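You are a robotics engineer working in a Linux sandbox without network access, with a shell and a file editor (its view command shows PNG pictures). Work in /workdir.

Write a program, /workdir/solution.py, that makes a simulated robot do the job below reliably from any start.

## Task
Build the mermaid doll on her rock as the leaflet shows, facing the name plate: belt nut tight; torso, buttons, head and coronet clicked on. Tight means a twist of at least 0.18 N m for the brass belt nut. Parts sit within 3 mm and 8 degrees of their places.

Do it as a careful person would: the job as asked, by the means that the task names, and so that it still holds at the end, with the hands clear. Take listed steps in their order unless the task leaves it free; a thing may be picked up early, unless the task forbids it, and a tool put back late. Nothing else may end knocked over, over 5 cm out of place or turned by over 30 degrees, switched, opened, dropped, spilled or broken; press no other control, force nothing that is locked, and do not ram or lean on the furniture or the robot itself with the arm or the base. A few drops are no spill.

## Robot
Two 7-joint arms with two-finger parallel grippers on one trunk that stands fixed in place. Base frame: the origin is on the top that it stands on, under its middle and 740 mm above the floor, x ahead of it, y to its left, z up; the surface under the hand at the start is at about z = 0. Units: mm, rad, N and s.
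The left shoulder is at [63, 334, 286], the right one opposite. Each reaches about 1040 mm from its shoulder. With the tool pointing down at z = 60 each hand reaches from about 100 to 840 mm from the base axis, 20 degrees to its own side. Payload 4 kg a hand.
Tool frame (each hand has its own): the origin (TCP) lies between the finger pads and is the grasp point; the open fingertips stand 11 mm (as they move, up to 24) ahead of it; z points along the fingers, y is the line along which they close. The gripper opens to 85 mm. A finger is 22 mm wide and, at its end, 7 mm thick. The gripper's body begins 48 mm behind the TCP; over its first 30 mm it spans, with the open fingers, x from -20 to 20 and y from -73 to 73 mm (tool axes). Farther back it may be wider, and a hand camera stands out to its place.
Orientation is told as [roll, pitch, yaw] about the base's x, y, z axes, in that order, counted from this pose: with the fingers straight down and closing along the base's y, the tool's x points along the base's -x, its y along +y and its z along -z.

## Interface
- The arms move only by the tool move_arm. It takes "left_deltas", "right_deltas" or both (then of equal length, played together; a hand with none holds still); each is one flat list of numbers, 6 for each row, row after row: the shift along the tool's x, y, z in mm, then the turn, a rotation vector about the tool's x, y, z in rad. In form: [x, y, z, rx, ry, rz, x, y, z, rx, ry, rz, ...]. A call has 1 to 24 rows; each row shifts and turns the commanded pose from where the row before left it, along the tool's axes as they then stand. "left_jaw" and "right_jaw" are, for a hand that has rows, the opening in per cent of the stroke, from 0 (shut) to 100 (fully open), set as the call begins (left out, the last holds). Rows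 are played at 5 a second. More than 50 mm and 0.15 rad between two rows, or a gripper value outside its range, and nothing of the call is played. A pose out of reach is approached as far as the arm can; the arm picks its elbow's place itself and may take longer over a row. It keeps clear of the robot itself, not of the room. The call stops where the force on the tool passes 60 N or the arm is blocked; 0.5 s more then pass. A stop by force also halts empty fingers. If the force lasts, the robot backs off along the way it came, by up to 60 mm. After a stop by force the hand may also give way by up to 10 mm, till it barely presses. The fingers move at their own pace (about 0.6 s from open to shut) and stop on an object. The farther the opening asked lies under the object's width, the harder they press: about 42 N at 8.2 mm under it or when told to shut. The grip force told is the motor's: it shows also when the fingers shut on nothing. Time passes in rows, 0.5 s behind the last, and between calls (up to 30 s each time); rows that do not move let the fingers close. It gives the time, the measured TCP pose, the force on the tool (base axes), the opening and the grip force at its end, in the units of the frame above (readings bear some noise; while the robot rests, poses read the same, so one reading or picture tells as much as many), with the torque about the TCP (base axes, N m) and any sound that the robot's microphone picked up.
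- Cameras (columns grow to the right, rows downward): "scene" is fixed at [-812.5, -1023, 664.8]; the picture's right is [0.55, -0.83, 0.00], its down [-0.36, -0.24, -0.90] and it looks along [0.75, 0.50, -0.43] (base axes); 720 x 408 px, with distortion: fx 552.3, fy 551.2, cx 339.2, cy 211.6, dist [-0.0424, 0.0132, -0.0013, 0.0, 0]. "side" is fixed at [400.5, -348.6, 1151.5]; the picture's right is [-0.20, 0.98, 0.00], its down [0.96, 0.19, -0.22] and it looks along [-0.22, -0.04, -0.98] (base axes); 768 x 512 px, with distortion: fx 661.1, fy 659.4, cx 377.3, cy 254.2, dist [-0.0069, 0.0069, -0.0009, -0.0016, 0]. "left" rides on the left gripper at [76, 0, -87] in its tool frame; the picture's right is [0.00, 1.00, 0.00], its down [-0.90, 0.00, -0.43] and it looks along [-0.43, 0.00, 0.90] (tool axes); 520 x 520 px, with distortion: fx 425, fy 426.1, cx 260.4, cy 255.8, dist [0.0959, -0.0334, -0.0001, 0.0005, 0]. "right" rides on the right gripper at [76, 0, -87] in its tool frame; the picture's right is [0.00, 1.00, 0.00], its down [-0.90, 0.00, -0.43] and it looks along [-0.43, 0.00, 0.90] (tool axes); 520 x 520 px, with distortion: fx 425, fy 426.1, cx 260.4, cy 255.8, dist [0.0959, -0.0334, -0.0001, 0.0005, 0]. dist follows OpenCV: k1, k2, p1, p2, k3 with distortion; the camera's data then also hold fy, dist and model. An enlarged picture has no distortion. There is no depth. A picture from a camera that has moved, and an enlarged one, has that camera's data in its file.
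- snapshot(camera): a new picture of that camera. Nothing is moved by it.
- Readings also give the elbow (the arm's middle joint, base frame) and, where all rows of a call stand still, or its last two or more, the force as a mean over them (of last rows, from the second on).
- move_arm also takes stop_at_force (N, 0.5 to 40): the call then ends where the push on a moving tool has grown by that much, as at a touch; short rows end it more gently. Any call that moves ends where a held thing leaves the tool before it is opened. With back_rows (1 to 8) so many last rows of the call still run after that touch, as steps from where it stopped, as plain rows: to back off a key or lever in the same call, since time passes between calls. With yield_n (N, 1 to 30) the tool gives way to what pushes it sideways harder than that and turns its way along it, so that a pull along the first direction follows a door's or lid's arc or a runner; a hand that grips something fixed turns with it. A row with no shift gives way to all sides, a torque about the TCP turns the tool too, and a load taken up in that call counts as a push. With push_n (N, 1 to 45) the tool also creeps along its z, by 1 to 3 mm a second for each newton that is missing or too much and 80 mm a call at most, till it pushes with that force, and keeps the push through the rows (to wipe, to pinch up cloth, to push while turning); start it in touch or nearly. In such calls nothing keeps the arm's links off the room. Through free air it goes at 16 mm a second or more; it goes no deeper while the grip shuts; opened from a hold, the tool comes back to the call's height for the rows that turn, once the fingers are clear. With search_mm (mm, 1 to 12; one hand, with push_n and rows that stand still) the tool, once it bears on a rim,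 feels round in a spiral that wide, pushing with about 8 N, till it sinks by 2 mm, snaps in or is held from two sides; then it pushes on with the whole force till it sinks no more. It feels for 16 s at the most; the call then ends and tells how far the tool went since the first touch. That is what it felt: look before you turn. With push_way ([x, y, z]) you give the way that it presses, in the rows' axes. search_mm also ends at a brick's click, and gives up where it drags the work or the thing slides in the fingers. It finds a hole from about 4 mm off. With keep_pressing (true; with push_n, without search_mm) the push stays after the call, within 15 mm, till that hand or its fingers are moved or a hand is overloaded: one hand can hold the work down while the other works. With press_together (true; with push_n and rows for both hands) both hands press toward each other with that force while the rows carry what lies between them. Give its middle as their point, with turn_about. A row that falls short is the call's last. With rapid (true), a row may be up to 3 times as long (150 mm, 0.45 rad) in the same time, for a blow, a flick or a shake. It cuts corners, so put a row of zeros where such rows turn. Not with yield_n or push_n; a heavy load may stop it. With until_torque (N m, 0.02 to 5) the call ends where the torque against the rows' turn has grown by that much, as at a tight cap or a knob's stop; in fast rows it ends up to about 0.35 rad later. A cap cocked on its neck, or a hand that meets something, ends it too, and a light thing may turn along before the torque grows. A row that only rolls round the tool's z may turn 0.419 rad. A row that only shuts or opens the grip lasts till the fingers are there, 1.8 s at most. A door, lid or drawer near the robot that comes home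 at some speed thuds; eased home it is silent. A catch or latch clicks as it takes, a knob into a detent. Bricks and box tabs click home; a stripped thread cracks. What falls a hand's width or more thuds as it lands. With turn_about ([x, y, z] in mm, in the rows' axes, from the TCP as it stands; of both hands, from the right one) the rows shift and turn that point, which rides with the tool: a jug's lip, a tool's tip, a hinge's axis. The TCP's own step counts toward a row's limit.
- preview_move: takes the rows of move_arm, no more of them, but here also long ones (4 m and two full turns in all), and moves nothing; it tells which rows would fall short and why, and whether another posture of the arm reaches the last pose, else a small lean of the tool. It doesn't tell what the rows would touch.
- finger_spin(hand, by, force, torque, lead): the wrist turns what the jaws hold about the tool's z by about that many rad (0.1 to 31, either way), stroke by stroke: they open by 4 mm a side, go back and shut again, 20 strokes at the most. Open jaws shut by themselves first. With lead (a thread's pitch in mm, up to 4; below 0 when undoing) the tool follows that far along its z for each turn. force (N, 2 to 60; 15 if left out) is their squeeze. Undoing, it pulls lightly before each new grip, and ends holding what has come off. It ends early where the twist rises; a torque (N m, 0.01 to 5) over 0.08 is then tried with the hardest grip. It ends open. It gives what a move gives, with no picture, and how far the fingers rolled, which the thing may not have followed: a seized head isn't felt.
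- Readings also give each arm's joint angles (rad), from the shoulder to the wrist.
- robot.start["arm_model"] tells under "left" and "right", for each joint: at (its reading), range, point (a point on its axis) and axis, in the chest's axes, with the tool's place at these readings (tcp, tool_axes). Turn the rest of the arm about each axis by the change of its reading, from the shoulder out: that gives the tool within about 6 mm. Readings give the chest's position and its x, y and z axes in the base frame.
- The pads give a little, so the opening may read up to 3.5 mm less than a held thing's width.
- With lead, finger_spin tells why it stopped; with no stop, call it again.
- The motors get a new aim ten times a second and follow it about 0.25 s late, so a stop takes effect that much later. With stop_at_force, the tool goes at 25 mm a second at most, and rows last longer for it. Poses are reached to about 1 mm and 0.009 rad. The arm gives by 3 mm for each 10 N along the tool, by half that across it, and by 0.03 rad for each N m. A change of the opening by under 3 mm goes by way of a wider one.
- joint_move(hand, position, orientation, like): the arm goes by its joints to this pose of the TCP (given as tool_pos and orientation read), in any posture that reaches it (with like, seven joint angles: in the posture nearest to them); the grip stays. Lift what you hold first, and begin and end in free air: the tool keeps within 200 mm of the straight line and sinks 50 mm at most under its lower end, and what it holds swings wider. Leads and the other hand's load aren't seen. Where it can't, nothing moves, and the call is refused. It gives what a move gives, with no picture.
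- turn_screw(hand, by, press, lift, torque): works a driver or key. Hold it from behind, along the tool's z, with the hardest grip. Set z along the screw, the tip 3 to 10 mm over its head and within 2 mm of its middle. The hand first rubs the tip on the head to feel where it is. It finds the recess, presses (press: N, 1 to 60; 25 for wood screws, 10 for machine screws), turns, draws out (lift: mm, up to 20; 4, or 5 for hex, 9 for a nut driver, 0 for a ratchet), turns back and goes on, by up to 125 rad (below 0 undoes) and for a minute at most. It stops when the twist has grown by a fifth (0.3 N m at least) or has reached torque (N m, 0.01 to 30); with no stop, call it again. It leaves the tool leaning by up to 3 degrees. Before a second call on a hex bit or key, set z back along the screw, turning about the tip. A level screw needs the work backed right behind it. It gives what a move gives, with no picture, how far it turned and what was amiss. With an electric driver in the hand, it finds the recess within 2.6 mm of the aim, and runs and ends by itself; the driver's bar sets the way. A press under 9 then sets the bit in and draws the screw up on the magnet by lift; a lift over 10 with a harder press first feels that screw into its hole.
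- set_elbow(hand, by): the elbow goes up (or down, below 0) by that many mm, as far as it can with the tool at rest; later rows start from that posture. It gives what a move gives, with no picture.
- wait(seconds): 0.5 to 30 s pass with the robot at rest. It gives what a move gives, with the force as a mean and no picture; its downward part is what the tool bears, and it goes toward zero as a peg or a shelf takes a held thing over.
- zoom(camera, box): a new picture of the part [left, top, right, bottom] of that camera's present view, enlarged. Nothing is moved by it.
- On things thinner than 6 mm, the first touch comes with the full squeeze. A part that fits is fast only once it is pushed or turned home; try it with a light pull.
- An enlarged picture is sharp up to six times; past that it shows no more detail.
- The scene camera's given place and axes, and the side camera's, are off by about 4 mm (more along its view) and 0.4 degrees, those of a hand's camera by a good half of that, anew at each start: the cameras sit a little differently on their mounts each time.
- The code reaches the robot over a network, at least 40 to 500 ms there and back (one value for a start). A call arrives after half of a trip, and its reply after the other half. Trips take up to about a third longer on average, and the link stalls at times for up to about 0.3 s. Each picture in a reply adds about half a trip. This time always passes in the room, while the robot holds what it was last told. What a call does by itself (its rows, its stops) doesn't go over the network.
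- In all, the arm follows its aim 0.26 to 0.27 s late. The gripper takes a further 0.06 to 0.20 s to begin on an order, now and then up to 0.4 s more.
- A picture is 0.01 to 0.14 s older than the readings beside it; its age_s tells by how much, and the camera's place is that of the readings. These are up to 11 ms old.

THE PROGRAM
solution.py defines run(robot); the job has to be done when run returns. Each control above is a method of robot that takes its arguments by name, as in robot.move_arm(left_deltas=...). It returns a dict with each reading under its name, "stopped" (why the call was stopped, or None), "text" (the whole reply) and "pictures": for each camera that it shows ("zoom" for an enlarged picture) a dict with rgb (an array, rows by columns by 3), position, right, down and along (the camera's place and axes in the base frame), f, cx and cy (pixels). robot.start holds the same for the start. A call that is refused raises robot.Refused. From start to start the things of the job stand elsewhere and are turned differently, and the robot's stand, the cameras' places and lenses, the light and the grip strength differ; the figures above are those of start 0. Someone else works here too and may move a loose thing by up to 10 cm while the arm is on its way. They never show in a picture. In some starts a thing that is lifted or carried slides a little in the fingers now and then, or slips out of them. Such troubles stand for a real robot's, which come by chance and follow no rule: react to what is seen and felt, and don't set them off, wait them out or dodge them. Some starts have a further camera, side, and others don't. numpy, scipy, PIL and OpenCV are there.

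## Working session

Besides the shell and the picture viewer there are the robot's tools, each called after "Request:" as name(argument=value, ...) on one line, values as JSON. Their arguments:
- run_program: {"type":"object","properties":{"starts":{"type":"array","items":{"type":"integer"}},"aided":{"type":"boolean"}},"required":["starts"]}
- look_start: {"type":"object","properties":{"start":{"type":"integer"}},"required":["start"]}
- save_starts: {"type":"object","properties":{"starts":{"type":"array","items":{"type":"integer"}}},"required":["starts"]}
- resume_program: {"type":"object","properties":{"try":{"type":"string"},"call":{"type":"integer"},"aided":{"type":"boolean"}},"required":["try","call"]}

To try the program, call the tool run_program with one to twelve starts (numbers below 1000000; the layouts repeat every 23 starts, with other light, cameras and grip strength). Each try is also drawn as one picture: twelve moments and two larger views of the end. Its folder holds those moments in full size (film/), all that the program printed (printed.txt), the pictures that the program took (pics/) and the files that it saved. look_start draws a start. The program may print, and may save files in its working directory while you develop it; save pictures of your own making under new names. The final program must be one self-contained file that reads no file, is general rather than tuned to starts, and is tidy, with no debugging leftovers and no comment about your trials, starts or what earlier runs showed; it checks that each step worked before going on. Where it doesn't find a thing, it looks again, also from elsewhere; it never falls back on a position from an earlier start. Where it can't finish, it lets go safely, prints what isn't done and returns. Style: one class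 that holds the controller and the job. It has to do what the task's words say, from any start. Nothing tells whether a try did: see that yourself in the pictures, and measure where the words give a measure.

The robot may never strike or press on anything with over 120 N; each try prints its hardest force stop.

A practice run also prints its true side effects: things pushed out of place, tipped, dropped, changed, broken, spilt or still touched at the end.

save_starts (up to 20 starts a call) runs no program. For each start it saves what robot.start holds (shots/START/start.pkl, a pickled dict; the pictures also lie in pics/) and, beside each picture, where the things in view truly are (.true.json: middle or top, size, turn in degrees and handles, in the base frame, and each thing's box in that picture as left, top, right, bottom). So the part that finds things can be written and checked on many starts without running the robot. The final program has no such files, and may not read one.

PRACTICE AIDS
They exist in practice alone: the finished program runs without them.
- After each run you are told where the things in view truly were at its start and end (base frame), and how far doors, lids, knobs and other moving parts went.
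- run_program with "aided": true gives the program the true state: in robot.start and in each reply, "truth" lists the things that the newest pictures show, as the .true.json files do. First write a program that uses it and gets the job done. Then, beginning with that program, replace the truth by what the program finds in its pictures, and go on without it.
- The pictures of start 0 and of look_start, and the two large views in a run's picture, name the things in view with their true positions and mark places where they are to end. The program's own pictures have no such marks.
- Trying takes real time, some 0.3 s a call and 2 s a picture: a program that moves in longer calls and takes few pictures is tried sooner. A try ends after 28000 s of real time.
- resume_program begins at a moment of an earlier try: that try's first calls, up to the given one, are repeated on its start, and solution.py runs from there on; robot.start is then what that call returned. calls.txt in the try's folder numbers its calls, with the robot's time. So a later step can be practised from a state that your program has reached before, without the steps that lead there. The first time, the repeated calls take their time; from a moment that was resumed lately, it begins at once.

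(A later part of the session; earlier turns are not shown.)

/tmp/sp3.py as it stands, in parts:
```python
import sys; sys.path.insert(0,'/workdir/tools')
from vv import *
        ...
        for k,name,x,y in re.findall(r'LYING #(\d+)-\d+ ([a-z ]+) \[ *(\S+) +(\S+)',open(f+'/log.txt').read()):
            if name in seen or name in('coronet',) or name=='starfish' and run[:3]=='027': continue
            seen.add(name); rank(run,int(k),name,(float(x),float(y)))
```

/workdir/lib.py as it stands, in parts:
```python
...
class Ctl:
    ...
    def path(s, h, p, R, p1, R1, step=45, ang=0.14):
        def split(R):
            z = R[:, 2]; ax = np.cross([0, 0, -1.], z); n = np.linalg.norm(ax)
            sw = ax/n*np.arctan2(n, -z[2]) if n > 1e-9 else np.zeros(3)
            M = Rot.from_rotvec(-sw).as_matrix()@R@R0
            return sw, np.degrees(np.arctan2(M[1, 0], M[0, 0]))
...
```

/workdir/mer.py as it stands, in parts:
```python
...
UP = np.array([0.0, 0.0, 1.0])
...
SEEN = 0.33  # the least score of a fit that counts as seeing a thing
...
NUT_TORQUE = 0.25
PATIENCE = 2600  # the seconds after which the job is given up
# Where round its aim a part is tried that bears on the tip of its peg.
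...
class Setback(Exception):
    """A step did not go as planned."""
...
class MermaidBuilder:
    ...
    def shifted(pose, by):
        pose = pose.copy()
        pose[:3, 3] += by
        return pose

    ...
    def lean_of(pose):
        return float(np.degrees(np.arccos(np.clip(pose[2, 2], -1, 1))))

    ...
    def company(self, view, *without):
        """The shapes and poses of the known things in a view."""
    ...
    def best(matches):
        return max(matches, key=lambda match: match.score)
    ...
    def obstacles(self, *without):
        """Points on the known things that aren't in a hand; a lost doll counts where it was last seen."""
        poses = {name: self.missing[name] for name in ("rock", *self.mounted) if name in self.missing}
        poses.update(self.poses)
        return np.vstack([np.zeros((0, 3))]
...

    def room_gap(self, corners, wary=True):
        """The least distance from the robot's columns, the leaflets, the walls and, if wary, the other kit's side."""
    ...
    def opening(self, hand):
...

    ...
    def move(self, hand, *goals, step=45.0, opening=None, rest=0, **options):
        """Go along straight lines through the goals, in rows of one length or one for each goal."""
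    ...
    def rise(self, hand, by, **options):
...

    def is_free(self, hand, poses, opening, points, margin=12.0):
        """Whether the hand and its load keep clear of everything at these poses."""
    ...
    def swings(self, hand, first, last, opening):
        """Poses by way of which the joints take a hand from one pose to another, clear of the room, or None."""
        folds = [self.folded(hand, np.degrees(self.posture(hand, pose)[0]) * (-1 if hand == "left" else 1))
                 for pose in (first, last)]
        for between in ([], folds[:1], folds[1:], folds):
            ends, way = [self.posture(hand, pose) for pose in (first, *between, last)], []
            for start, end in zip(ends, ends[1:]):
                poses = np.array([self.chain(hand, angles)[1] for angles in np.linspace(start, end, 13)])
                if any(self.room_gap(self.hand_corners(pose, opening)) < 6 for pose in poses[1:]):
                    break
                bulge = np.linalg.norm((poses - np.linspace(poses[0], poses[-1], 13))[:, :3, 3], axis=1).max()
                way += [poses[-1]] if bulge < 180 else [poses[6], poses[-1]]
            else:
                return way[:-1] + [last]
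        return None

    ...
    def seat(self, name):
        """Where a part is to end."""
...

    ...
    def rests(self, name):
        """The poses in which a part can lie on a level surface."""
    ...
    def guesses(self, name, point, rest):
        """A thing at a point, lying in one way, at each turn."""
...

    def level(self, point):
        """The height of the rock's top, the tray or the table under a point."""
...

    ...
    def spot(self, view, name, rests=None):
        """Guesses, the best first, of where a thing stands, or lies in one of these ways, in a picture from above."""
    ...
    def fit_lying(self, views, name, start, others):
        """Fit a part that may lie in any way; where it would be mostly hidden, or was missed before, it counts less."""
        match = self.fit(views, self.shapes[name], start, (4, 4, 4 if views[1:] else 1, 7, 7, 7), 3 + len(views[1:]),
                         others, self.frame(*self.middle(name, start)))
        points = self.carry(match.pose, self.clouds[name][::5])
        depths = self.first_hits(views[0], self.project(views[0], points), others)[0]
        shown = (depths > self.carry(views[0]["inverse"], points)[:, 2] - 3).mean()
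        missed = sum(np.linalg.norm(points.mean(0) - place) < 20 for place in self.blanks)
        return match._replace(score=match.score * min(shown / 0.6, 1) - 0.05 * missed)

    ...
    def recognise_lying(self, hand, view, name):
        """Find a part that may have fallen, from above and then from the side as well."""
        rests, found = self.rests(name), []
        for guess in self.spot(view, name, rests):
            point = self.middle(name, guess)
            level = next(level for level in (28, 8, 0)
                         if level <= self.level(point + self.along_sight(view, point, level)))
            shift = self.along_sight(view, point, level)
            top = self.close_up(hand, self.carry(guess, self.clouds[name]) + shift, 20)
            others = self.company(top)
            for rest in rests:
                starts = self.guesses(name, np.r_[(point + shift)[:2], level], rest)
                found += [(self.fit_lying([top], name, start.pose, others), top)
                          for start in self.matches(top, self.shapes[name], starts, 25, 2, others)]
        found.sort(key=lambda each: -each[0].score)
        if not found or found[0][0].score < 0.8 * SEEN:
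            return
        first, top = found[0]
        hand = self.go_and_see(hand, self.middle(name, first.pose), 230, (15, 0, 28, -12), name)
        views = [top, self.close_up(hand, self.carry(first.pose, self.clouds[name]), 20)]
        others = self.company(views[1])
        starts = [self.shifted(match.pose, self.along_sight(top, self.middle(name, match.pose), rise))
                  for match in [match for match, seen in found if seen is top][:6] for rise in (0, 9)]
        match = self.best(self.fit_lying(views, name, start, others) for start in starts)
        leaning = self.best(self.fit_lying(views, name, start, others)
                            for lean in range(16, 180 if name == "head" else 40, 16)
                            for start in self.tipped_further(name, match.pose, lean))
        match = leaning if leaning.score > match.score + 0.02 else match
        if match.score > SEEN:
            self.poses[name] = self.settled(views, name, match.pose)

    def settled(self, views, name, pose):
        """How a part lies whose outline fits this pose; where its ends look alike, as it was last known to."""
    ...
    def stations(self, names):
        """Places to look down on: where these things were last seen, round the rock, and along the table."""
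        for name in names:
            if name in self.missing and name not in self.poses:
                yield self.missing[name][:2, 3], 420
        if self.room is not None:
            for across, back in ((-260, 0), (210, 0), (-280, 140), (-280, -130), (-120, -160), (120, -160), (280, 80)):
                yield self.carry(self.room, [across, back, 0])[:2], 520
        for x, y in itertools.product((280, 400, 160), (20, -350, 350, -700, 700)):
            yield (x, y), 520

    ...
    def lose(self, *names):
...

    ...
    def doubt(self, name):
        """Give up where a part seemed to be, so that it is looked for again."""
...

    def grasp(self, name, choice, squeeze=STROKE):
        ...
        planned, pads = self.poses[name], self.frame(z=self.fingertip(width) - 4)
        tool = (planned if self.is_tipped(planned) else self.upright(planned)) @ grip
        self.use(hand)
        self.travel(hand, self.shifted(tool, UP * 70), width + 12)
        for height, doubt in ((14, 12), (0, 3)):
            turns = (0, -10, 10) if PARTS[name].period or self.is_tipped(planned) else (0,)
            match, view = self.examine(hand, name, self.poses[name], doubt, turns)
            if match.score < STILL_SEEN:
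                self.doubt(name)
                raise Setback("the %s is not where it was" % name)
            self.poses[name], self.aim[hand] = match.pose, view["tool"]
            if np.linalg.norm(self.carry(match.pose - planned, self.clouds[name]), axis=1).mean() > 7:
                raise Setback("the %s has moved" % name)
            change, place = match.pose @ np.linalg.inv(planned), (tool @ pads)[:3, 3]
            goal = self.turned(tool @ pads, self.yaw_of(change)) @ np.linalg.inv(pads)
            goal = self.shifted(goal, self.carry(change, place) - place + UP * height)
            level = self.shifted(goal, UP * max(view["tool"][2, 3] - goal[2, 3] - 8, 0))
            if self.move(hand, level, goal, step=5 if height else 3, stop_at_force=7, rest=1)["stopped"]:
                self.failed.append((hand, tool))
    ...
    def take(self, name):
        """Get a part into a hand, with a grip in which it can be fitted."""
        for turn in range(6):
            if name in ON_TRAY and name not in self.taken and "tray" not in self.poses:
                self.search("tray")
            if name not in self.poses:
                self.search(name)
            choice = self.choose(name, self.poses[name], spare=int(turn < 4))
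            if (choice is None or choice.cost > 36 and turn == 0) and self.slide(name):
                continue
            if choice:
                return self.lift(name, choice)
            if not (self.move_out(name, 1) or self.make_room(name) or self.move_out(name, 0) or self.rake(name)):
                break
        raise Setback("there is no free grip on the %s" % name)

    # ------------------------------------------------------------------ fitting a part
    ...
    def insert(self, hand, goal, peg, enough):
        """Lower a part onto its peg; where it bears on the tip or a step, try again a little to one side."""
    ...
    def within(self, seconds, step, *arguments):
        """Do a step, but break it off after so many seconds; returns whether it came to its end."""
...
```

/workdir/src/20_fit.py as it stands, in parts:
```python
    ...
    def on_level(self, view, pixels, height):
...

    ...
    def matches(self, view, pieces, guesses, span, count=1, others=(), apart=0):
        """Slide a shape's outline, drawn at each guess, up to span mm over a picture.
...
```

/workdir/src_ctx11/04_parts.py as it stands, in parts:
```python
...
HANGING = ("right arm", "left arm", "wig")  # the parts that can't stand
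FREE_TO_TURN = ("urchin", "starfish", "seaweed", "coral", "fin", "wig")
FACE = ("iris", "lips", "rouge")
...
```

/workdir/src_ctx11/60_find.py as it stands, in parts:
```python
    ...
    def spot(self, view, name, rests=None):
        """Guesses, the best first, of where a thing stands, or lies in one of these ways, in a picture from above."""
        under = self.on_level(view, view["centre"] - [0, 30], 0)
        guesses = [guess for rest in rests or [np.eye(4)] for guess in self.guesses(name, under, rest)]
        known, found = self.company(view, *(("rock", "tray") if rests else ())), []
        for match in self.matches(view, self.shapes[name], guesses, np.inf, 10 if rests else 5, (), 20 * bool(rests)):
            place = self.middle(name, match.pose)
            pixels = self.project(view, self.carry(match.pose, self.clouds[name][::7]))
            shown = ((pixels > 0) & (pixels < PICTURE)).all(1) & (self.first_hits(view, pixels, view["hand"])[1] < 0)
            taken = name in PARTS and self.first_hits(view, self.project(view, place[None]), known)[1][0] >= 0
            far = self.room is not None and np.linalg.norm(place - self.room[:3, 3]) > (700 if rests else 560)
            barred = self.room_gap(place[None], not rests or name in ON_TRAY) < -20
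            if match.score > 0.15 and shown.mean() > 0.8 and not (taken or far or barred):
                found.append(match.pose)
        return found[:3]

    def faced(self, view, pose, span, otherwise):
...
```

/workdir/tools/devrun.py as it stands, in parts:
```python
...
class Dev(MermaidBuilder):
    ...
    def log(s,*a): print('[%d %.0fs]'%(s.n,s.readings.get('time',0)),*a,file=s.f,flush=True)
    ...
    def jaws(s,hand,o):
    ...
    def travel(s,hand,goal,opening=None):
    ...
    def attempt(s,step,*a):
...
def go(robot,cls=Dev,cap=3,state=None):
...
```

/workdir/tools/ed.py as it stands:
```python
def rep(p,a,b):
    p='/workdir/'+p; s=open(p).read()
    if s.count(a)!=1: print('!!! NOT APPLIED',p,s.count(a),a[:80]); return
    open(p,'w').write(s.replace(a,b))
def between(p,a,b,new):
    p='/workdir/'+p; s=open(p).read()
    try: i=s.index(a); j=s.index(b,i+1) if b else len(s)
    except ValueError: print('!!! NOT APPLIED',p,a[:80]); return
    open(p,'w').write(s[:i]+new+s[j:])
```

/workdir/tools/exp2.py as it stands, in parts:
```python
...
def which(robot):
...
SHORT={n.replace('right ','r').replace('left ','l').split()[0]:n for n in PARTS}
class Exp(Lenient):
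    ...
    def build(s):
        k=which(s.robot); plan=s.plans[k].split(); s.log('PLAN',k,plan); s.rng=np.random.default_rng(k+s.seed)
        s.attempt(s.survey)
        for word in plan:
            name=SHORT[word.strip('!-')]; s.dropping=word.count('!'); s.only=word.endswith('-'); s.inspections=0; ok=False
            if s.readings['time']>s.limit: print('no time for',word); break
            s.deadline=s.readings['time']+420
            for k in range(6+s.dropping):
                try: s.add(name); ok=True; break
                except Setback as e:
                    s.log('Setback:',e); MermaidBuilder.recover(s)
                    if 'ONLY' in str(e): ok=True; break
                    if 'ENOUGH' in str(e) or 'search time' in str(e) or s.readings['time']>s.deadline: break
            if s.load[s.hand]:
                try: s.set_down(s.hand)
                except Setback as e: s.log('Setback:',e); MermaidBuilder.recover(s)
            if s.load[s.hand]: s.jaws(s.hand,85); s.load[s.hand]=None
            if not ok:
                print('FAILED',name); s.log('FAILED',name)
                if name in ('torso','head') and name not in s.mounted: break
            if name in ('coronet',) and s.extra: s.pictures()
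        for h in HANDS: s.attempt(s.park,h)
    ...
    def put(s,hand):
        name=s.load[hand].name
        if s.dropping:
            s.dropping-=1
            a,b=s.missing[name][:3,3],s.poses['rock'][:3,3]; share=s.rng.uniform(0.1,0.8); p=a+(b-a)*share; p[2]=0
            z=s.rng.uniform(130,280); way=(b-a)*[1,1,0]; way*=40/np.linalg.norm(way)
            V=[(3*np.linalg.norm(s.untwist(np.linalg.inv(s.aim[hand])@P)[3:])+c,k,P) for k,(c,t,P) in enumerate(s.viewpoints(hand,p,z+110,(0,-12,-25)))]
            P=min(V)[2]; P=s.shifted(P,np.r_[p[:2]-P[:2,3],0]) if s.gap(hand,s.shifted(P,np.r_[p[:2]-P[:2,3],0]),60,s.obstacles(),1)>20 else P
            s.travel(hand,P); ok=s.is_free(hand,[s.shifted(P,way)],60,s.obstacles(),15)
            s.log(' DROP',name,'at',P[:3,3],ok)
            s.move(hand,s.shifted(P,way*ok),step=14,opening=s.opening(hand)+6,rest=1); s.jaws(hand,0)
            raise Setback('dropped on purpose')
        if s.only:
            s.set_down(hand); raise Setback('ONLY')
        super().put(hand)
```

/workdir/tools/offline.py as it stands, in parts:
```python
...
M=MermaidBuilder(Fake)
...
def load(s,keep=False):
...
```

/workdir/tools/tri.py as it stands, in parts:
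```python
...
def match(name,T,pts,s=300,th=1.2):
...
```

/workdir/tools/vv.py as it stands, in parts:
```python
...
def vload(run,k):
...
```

```bash
cd /workdir; sed -i "s/if name in seen or/if name in seen or 'none' in name or/" /tmp/sp3.py; cat > /tmp/e.py <<'E'
import sys; sys.path.insert(0,'/workdir/tools')
from ed import *
rep('src/60_find.py','''np.inf, 10 if rests else 5,''','''np.inf, 30 if rests else 5,''')
rep('src/60_find.py','''                found.append(match.pose)
        return found[:3]
''','''                away = np.linalg.norm(place[:2] - self.missing[name][:2, 3]) if name in self.missing else np.inf
                found.append((-match.score - 0.2 * np.exp(-away / 100), len(found), match.pose))
        return [pose for _, _, pose in sorted(found)[:5 if name in PALE else 3]]
''')
rep('src/04_parts.py','''FREE_TO_TURN =''','''PALE = ("urchin", "necklace", "coronet")  # those that have about the table's colour
FREE_TO_TURN =''')
E
python3 /tmp/e.py; python3 build.py; time python3 /tmp/sp3.py all
```

```text
028_start475 206 coronet rank 0 0.64 others [0.59, 0.5, 0.48, 0.46] spot 0
028_start475 215 coronet rank 0 0.75 others [0.57, 0.57, 0.56, 0.53] spot 0
026_start16 89 coronet rank 13 0.43 others [0.81, 0.62, 0.61, 0.47] spot None
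026_start16 89 necklace rank 2 0.62 others [0.67, 0.66, 0.61, 0.6] spot 0
026_start10 83 necklace rank 6 0.54 others [0.61, 0.6, 0.59, 0.58] spot 1
026_start10 34 starfish rank 0 0.55 others [0.09] spot 0
026_start10 49 right button rank 0 0.61 others [0.55, 0.22, 0.19, 0.15] spot 0
026_start10 73 left button rank 1 0.70 others [0.77, 0.13] spot 0
026_start10 83 necklace rank 6 0.54 others [0.61, 0.6, 0.59, 0.58] spot 1
026_start10 91 head rank 0 0.66 others [0.55, 0.44, 0.34, 0.33] spot 0
026_start16 56 wig rank 0 0.66 others [0.19, 0.18, 0.16, 0.13] spot 0
026_start18 30 starfish rank 0 0.62 others [] spot 0
026_start18 48 nut rank 0 0.69 others [0.43, 0.42, 0.41, 0.38] spot 0
026_start18 59 torso rank 3 0.41 others [0.45, 0.43, 0.42, 0.38] spot 0
026_start18 87 left arm rank 0 0.75 others [0.5, 0.4, 0.39, 0.38] spot 0
026_start2 69 left arm rank 11 0.40 others [0.57, 0.53, 0.48, 0.48] spot None
026_start6 40 seaweed rank 1 0.40 others [0.56, 0.34, 0.32, 0.28] spot 1
026_start6 58 coral rank 0 0.47 others [0.28, 0.14, 0.14, 0.11] spot 0
026_start6 85 urchin rank 0 0.89 others [0.48, 0.47, 0.44, 0.43] spot 0
026_start6 93 fin rank 0 0.45 others [0.26, 0.22, 0.21, 0.21] spot 0
026_start8 96 urchin rank 0 0.75 others [0.63, 0.48, 0.46, 0.45] spot 0
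026_start8 156 fin rank 0 0.61 others [0.33, 0.27, 0.21, 0.2] spot 0
026_start9 40 purple tail section rank 0 0.62 others [0.22, 0.19, 0.15, 0.14] spot 0
026_start9 59 blue tail section rank 0 0.86 others [0.1, 0.09] spot 0
026_start9 75 teal tail section rank 0 0.82 others [0.12, 0.1, 0.09] spot 0
026_start9 92 green tail section rank 0 0.66 others [0.17, 0.11, 0.1, 0.09] spot 0
026_start9 147 frill rank 0 0.63 others [0.18, 0.17, 0.16, 0.13] spot 0
027_start16 137 teal tail section rank 0 0.89 others [] spot 0
027_start230 127 frill rank 0 0.71 others [0.21, 0.09, 0.09, 0.09] spot 0
027_start239 27 urchin rank 0 0.75 others [0.49, 0.49, 0.48, 0.45] spot 0
027_start243 121 nut rank 0 0.74 others [0.24, 0.22, 0.22, 0.21] spot 0
027_start244 85 blue tail section rank 0 0.94 others [0.09] spot 0
028_start461 28 urchin rank 0 0.63 others [0.52, 0.51, 0.48, 0.48] spot 0
028_start462 82 purple tail section rank 0 0.89 others [0.11, 0.1, 0.1, 0.09] spot 0
028_start464 100 teal tail section rank 0 0.87 others [0.1, 0.08] spot 0
028_start467 111 frill rank 0 0.72 others [0.28, 0.17, 0.11, 0.1] spot 0
028_start470 37 starfish rank 0 0.69 others [] spot 0
028_start478 36 starfish rank 0 0.59 others [] spot 0
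028_start478 119 frill rank 0 0.58 others [0.2, 0.16, 0.15, 0.14] spot 0
real	3m23.825s
user	3m22.702s
sys	0m0.243s
```

```bash
cd /workdir; cat > /tmp/fp.py <<'E'
import sys; sys.path.insert(0,'/workdir/tools')
from vv import *
for name in ('coronet','necklace','urchin'):
  out=[]
  for run,ks in (('026_start16',(90,92,93,94,95)),('028_start475',(203,207,209,211,212,213,216,217,218,219)),('026_start10',(84,85,86,87))):
    for k in ks:
        v=vload(run,k); M.lose(name); M.blanks=[]; p=M.on_level(v,np.array([260.,260]),8); lv=M.level(p); others=M.company(v); found=[]
        for r in M.rests(name):
            st=M.guesses(name,np.r_[p[:2],lv],r)
            found+=[M.fit_lying([v],name,s.pose,others) for s in M.matches(v,M.shapes[name],st,25,2,others)]
        m=M.best(found) if found else None
        out.append('%s/%d %s'%(run[-3:],k,'%.2f@%.0f'%(m.score,M.lean_of(m.pose)) if m else '-'))
  print(name,' '.join(out),flush=True)
E
time python3 /tmp/fp.py; cd tools; python3 vv.py 4 300 026_start10 n 84-87
```

```text
coronet t16/90 0.15@107 t16/92 0.19@114 t16/93 0.28@110 t16/94 0.25@111 t16/95 0.28@106 475/203 0.81@2 475/207 0.22@89 475/209 0.18@82 475/211 0.20@174 475/212 0.22@179 475/213 0.26@84 475/216 0.14@174 475/217 0.20@83 475/218 0.39@108 475/219 0.42@107 t10/84 0.55@112 t10/85 0.36@87 t10/86 0.38@109 t10/87 0.40@5
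necklace t16/90 0.12@90 t16/92 0.26@101 t16/93 0.16@97 t16/94 0.26@99 t16/95 0.15@88 475/203 0.20@92 475/207 0.21@88 475/209 0.15@95 475/211 0.14@97 475/212 0.14@177 475/213 0.18@88 475/216 0.19@86 475/217 0.15@86 475/218 0.38@85 475/219 0.36@93 t10/84 0.63@176 t10/85 0.13@1 t10/86 0.16@86 t10/87 0.42@96
urchin t16/90 0.09@106 t16/92 0.30@106 t16/93 0.25@105 t16/94 0.34@107 t16/95 0.22@179 475/203 0.34@110 475/207 0.27@113 475/209 0.30@115 475/211 0.26@101 475/212 0.29@108 475/213 0.25@108 475/216 0.16@104 475/217 0.11@104 475/218 0.29@106 475/219 0.47@101 t10/84 0.39@102 t10/85 0.24@105 t10/86 0.29@111 t10/87 0.29@2
real	0m34.778s
user	0m34.910s
sys	0m0.147s
```

View /tmp/g.png

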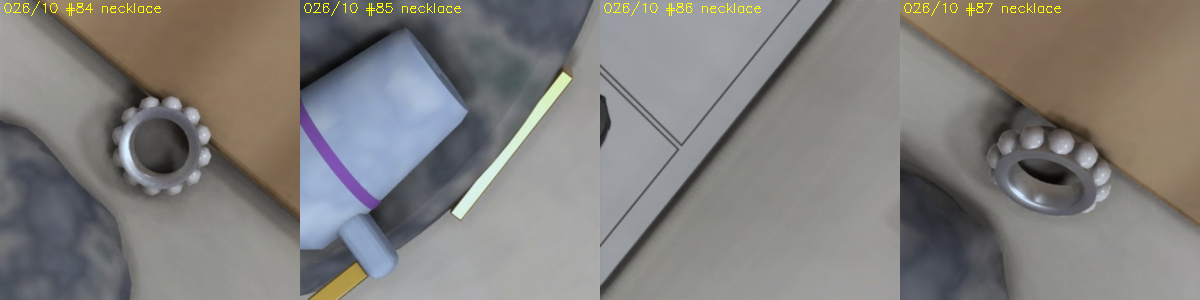

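```bash
cd /workdir; for f in runs/02[578]*/log.txt; do awk -v f=$f '/== /{p=$4" "$5} /left the tool/{print substr(f,6,12),p,$0}' $f | sed 's/the held thing left the tool//; s/move_arm stopped//' | cut -c1-130; done | grep -v starfish | head -40; sed -n 80,140p tools/devrun.py | cut -c1-250
```

```text
025_start17/ nut real [370 765s]    ['swing'] joint_move stopped (left hand):  {'heard': 'thud'} F [ 0.4 -0.2  0.1] w 0.1 z 289.2
025_start17/ nut real [370 765s] Setback: a move was stopped: stopped (left hand): ; the commanded pose is now the measured one
025_start4/l frill real [329 708s]    ['take']  in row 3 (left hand):   F [ 0.9 -0.8  0.6] w 0.0 z 93.7
025_start4/l frill real [329 708s] Setback: a move was stopped: stopped in row 3 (left hand): ; the commanded pose is now the meas
027_start230 frill real [396 826s]    ['travel']  in row 5 (right hand):  {'heard': 'thud'} F [-0.3 -0.1  0.6] w 0.2 z 204.4
027_start230 frill real [396 826s] Setback: a move was stopped: stopped in row 5 (right hand): ; the commanded pose is now the mea
027_start243 nut real [338 750s]    ['lift']  in row 11 (left hand):   F [-0.6 -0.3 -0.5] w 0.0 z 98.1
027_start243 nut real [338 750s] Setback: a move was stopped: stopped in row 11 (left hand): ; the commanded pose is now the measu
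028_start475 coronet real [569 1167s]    ['lift']  in row 3 (left hand):   F [ 0.  -0.8  0. ] w 0.0 z 60.4
028_start475 coronet real [569 1167s] Setback: a move was stopped: stopped in row 3 (left hand): ; the commanded pose is now the m
    def turn_fin(s,t): s.log(' TURN_FIN %.1f'%t); super().turn_fin(t)
    def rake(s,name):
        r=super().rake(name); s.log(' RAKE',name,r); return r
    def poke(s,*a,**k):
        h,t=super().poke(*a,**k); s.log(' poke',h,'tilt %.0f'%np.degrees(np.arcsin(-t[2,0]))); return h,t
    def inspect(s,name):
        try: r=super().inspect(name)
        except Setback: s.log(' inspect #%d'%s.k,np.array(s.scores)*100); raise
        s.log(' INSPECT #%d'%s.k,name,'%.2f'%max(s.scores[-1:]),'height %.1f lean %.1f turn %.1f'%(r[0],s.lean_of(s.poses[name]),r[1]),'xy',(s.poses[name]-s.seat(name))[:2,3]); return r
    def add(s,name):
        s.tag=name; s.save(name); s.log('==',name,'real %.0f cpu %.0f'%(time.time()-s.t0,time.process_time())); super().add(name)
    def save(s,tag):
        pickle.dump(({k:getattr(s,k) for k in STATE}|{'load':{h:l and tuple(l) for h,l in s.load.items()}},s.n),open('state_%s_%d.pkl'%(tag.replace(' ','_'),s.n),'wb'))
    def restore(s,path):
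        st,s.n=pickle.load(open(path,'rb')); s.__dict__.update(st); s.load={h:l and Load(*l) for h,l in s.load.items()}
        if 'mounted' not in st:
            s.mounted=list(s.fitted)
            for n in s.fitted[4:]: s.poses[n]=s.seat(n)
    cap=3; tmax=1e9
    def survey(s):
        if not s.fitted: super().survey()
    def attempt(s,step,*a):
        return super().attempt(step,*a)
    def recover(s,*a):
        super().recover(*a); s.cap-=1
        if s.cap<0: raise Quit()
    def search(s,*names):
        s.log(' search',names); t=s.tmax; s.tmax=min(t,s.readings['time']+400)
        try: super().search(*names)
        finally: s.tmax=t
    def snapshot(s,hand):
        if s.readings['time']>s.tmax: raise Quit()
        return super().snapshot(hand)
class Quit(Exception): pass
def go(robot,cls=Dev,cap=3,state=None):
    s=cls(robot); s.cap=cap
    try:
        if state: s.restore(state)
        s.build()
    except Quit: s.log('QUIT'); print('quit at',s.tag)
    except Exception: s.log(traceback.format_exc()); print(traceback.format_exc()[-400:])
    s.log('END real %.0f cpu %.0f'%(time.time()-s.t0,time.process_time()))

class Lenient(Dev):
    """Goes on after failures and takes side pictures of the upper parts."""
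    def build(s):
        if not s.fitted: s.attempt(s.survey)
        for name in PARTS:
            if name in s.fitted: continue
            s.inspections=0
            for k in range(3):
                try: s.add(name); break
                except Setback as e:
                    s.log('Setback:',e); MermaidBuilder.recover(s)
                    if 'ENOUGH' in str(e): break
            if s.load[s.hand]:
                s.log('GIVE UP holding',name)
                try: s.park(s.hand)
                except Setback: pass
                s.jaws(s.hand,85); s.load[s.hand]=None
            if name not in s.fitted:
```

```bash
cd /workdir; cat > /tmp/e.py <<'E'
import sys; sys.path.insert(0,'/workdir/tools')
from ed import *
rep('src/60_find.py','''        rests, found = self.rests(name), []
        for guess in self.spot(view, name, rests):''','''        rests, found, enough = self.rests(name), [], SEEN * (1.3 if name in ("necklace", "coronet") else 1)
        for guess in self.spot(view, name, rests):''')
rep('src/60_find.py','''                          for start in self.matches(top, self.shapes[name], starts, 25, 2, others)]
        found.sort(key=lambda each: -each[0].score)
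        if not found or found[0][0].score < 0.8 * SEEN:''','''                          for start in self.matches(top, self.shapes[name], starts, 25, 2, others)]
        found.sort(key=lambda each: -each[0].score)
        if not found or found[0][0].score < 0.8 * enough:''')
rep('src/60_find.py','''        if match.score > SEEN:
            self.poses[name] = self.settled(''','''        if match.score > enough:
            self.poses[name] = self.settled(''')
rep('src/60_find.py','''        """Fit a part that may lie in any way; where it would be mostly hidden, or was missed before, it counts less."""''','''        """Fit a part that may lie in any way; it counts less where it is hidden, has no room or was missed before."""''')
rep('src/60_find.py','''        return match._replace(score=match.score * min(shown / 0.6, 1) - 0.05 * missed)''','''        barred = self.room_gap(points.mean(0)[None], False) < -12
        return match._replace(score=match.score * min(shown / 0.6, 1) - 0.05 * missed - 0.15 * barred)''')
rep('src/60_find.py','''(20, -350, 350, -700, 700)):''','''(20, -350, 350)):''')
rep('src/60_find.py','''((-260, 0), (210, 0), (-280, 140), (-280, -130), (-120, -160), (120, -160), (280, 80)):''','''((-260, 0), (210, 0), (-280, 140), (-280, -130), (-120, -160), (120, -160), (280, 80),
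                                 (380, -150), (-520, -100)):''')
rep('src/70_job.py','''                break
        raise Setback("there is no free grip on the %s" % name)''','''                self.doubt(name)
                break
        raise Setback("there is no free grip on the %s" % name)''')
rep('src/40_moves.py','''        for between in ([], folds[:1], folds[1:], folds):''','''        blind = self.room is None and np.linalg.norm((folds[1] - folds[0])[:3, 3]) > 330
        for between in ([], folds[:1], folds[1:], folds)[int(blind):]:''')
rep('src/04_parts.py','PATIENCE = 2600','PATIENCE = 3600')
E
python3 /tmp/e.py; python3 build.py; awk 'length>120' mer.py; sed -n 1,14p runs/028_start462/calls.txt | cut -c1-260; cat tools/nominal.py | head -40
```

```text
1 2.5 s move_arm
2 10.5 s joint_move
3 11.9 s move_arm
4 14.1 s move_arm
5 14.2 s snapshot
6 14.4 s zoom
7 14.8 s zoom
8 15.2 s zoom
9 19.1 s joint_move
10 22.8 s joint_move
11 24.2 s move_arm
12 31.2 s joint_move
13 32.6 s move_arm
14 32.7 s snapshot
from sim import *
import sim
for s in map(int,sys.argv[1:]):
    R=Robot(None); M=Sim(R); M.poses=dict(full_layout(G,s)); M.room=M.poses['rock']; M.lives=3; M.hand='right' if M.room[1,3]<0 else 'left'; R.true=dict(M.poses); t=time.time()
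    og=Sim.go_and_see
    try:
        for n in PARTS:
            M.name=n
            if n in M.poses: M.steps.append(n[:2]+':'); M.attempt(M.add,n)
        M.finish(); ok=True
    except Exception as e: ok=False; M.steps.append(repr(e))
    print(s,ok,'simtime %.0f'%R.t,' '.join(M.steps).replace(' put','>').replace(': ',':'),R.flags,'%.0fs'%(time.time()-t),flush=True)
```

```bash
cd /workdir; cat > tools/exp3.py <<'E'
"""Drop tests like the real slips: in the lift ('name!') or on the way ('name?')."""
from devrun import *
from exp2 import which,SHORT
class Exp3(Dev):
    plans={}; limit=1500; dropping=''; seed=0
    def build(s):
        k=which(s.robot); plan=s.plans[k].split(); s.log('PLAN',k,plan); s.rng=np.random.default_rng(k+s.seed)
        s.attempt(s.survey)
        for word in plan:
            name=SHORT[word.strip('!?')]; s.dropping=word[-1] if word[-1] in '!?' else ''
            if s.readings['time']>s.limit: print('no time for',word); break
            if not s.within(400,s.attempt,s.add,name): s.within(30,s.recover)
            while s.struck and name in s.fitted: s.within(200,s.attempt,s.add,s.struck.pop())
            if s.load[s.hand]: s.within(100,s.attempt,s.set_down,s.hand)
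            s.deadline=np.inf
            if s.load[s.hand]: s.jaws(s.hand,85); s.load[s.hand]=None
            if name not in s.fitted:
                print('FAILED',name); s.log('FAILED',name)
                if name in ('torso','head') and name not in s.mounted: break
        s.within(100,s.attempt,s.finish)
    def drop(s,hand,goal):
        s.dropping=''; s.log(' DROP',s.load[hand].name,'at',s.aim[hand][:3,3])
        s.move(hand,goal,step=np.linalg.norm((goal-s.aim[hand])[:3,3])/4+0.1,opening=s.opening(hand)+4); s.rise(hand,25); s.jaws(hand,0)
        raise Setback('dropped on purpose')
    def lift(s,name,choice):
        super().lift(name,choice)
        if s.dropping=='!':
            s.rise(choice.hand,-s.rng.uniform(5,35),step=8); s.drop(choice.hand,s.shifted(s.aim[choice.hand],UP*20))
    def put(s,hand):
        name=s.load[hand].name
        if s.dropping=='?':
            a,b=s.aim[hand],s.seat(name); way=(b-a)[:3,3]*[1,1,0]; points=s.obstacles(); w=s.load[hand].width
            for k in range(60):
                P=s.shifted(a,way*s.rng.uniform(0.05,0.55)+UP*(s.rng.uniform(150,310)-a[2,3])); Q=s.shifted(P,way/np.linalg.norm(way)*30)
                if s.is_free(hand,[P,Q,s.shifted(Q,UP*25)],w,points,20): s.travel(hand,P); s.drop(hand,Q)
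        super().put(hand)
E
cat > solution.py <<'E'
import sys; sys.path.insert(0,'/workdir/tools')
from exp3 import *
Exp3.plans={
 0:'torso rarm! larm? rbutton! necklace? head wig! coronet?',
 3:'torso! rarm? larm! lbutton? necklace! head wig? coronet!',
 9:'torso rarm larm rbutton? lbutton! necklace? head! wig! coronet!',
 11:'torso rarm! larm! necklace! head? wig? coronet?',
 13:'torso? rarm? larm? rbutton! necklace! head wig! coronet?',
 20:'torso! larm! lbutton! necklace! head! wig? coronet!',
 14:'torso head! coronet! rarm! rbutton? larm? lbutton?',
 21:'torso head wig! coronet! rarm? rbutton! larm! lbutton!',
 8:'urchin! starfish! seaweed! coral? fin! purple! blue? nut!',
 16:'urchin? starfish? seaweed? coral! fin? purple? teal! frill!',
 19:'fin! purple! blue! teal? green! frill? nut? seaweed! coral!',
 5:'urchin! starfish! seaweed! coral! fin purple? blue! green? nut!',
}
def run(robot): go(robot,Exp3,cap=200)
E
cd tools; python3 nominal.py 0 2 8 2>&1 | cut -c1-600
```

```text
0 True simtime 1015 ur:R12/15>12 st:L-12/27>12 se:R12/29>12 co:L24/18 slid L-12/22>12 fi:R34/33>34 pu:R24/17>24 bl:R-6/14>6 te:R-6/13>6 gr:R12/15>12 fr:R0/9>0 nu:R0/8>0 to:R0/6>0 ri:R0/13>0 le:R0/11>0 ri:R6/13>6 le:R0/7>0 ne:R0/10>0 he:R-12/14>12 wi:R0/7>0 co:R0/4>0 [] 21s
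2 True simtime 1013 ur:R12/16>12 st:L-12/27>12 se:R6/28>6 co:L-26/24>26 fi:L0/13 slid R34/30>34 pu:R24/16>24 bl:R-6/14>6 te:R12/15>12 gr:R12/15>12 fr:R0/9>0 nu:R0/8>0 to:R0/6>0 ri:R0/13>0 le:R0/11>0 ri:R0/11>0 le:R0/7>0 ne:R0/10>0 he:R-12/14>12 wi:R0/7>0 co:R0/4>0 [] 21s
8 True simtime 1072 ur:R12/16>12 st:L-12/28>12 se:L12/12 slid R12/34>12 co:L24/33>24 fi:L0/5 slid R34/34>34 pu:R12/15>12 bl:R-6/14>6 te:R-6/12>6 gr:R12/15>12 fr:R0/9>0 nu:R0/10>0 to:R0/6>0 ri:R0/13>0 le:R0/12>0 ri:R-6/12>6 le:R0/7>0 ne:R0/10>0 he:R-12/14>12 wi:R0/8>0 co:R0/4>0 [] 25s
```

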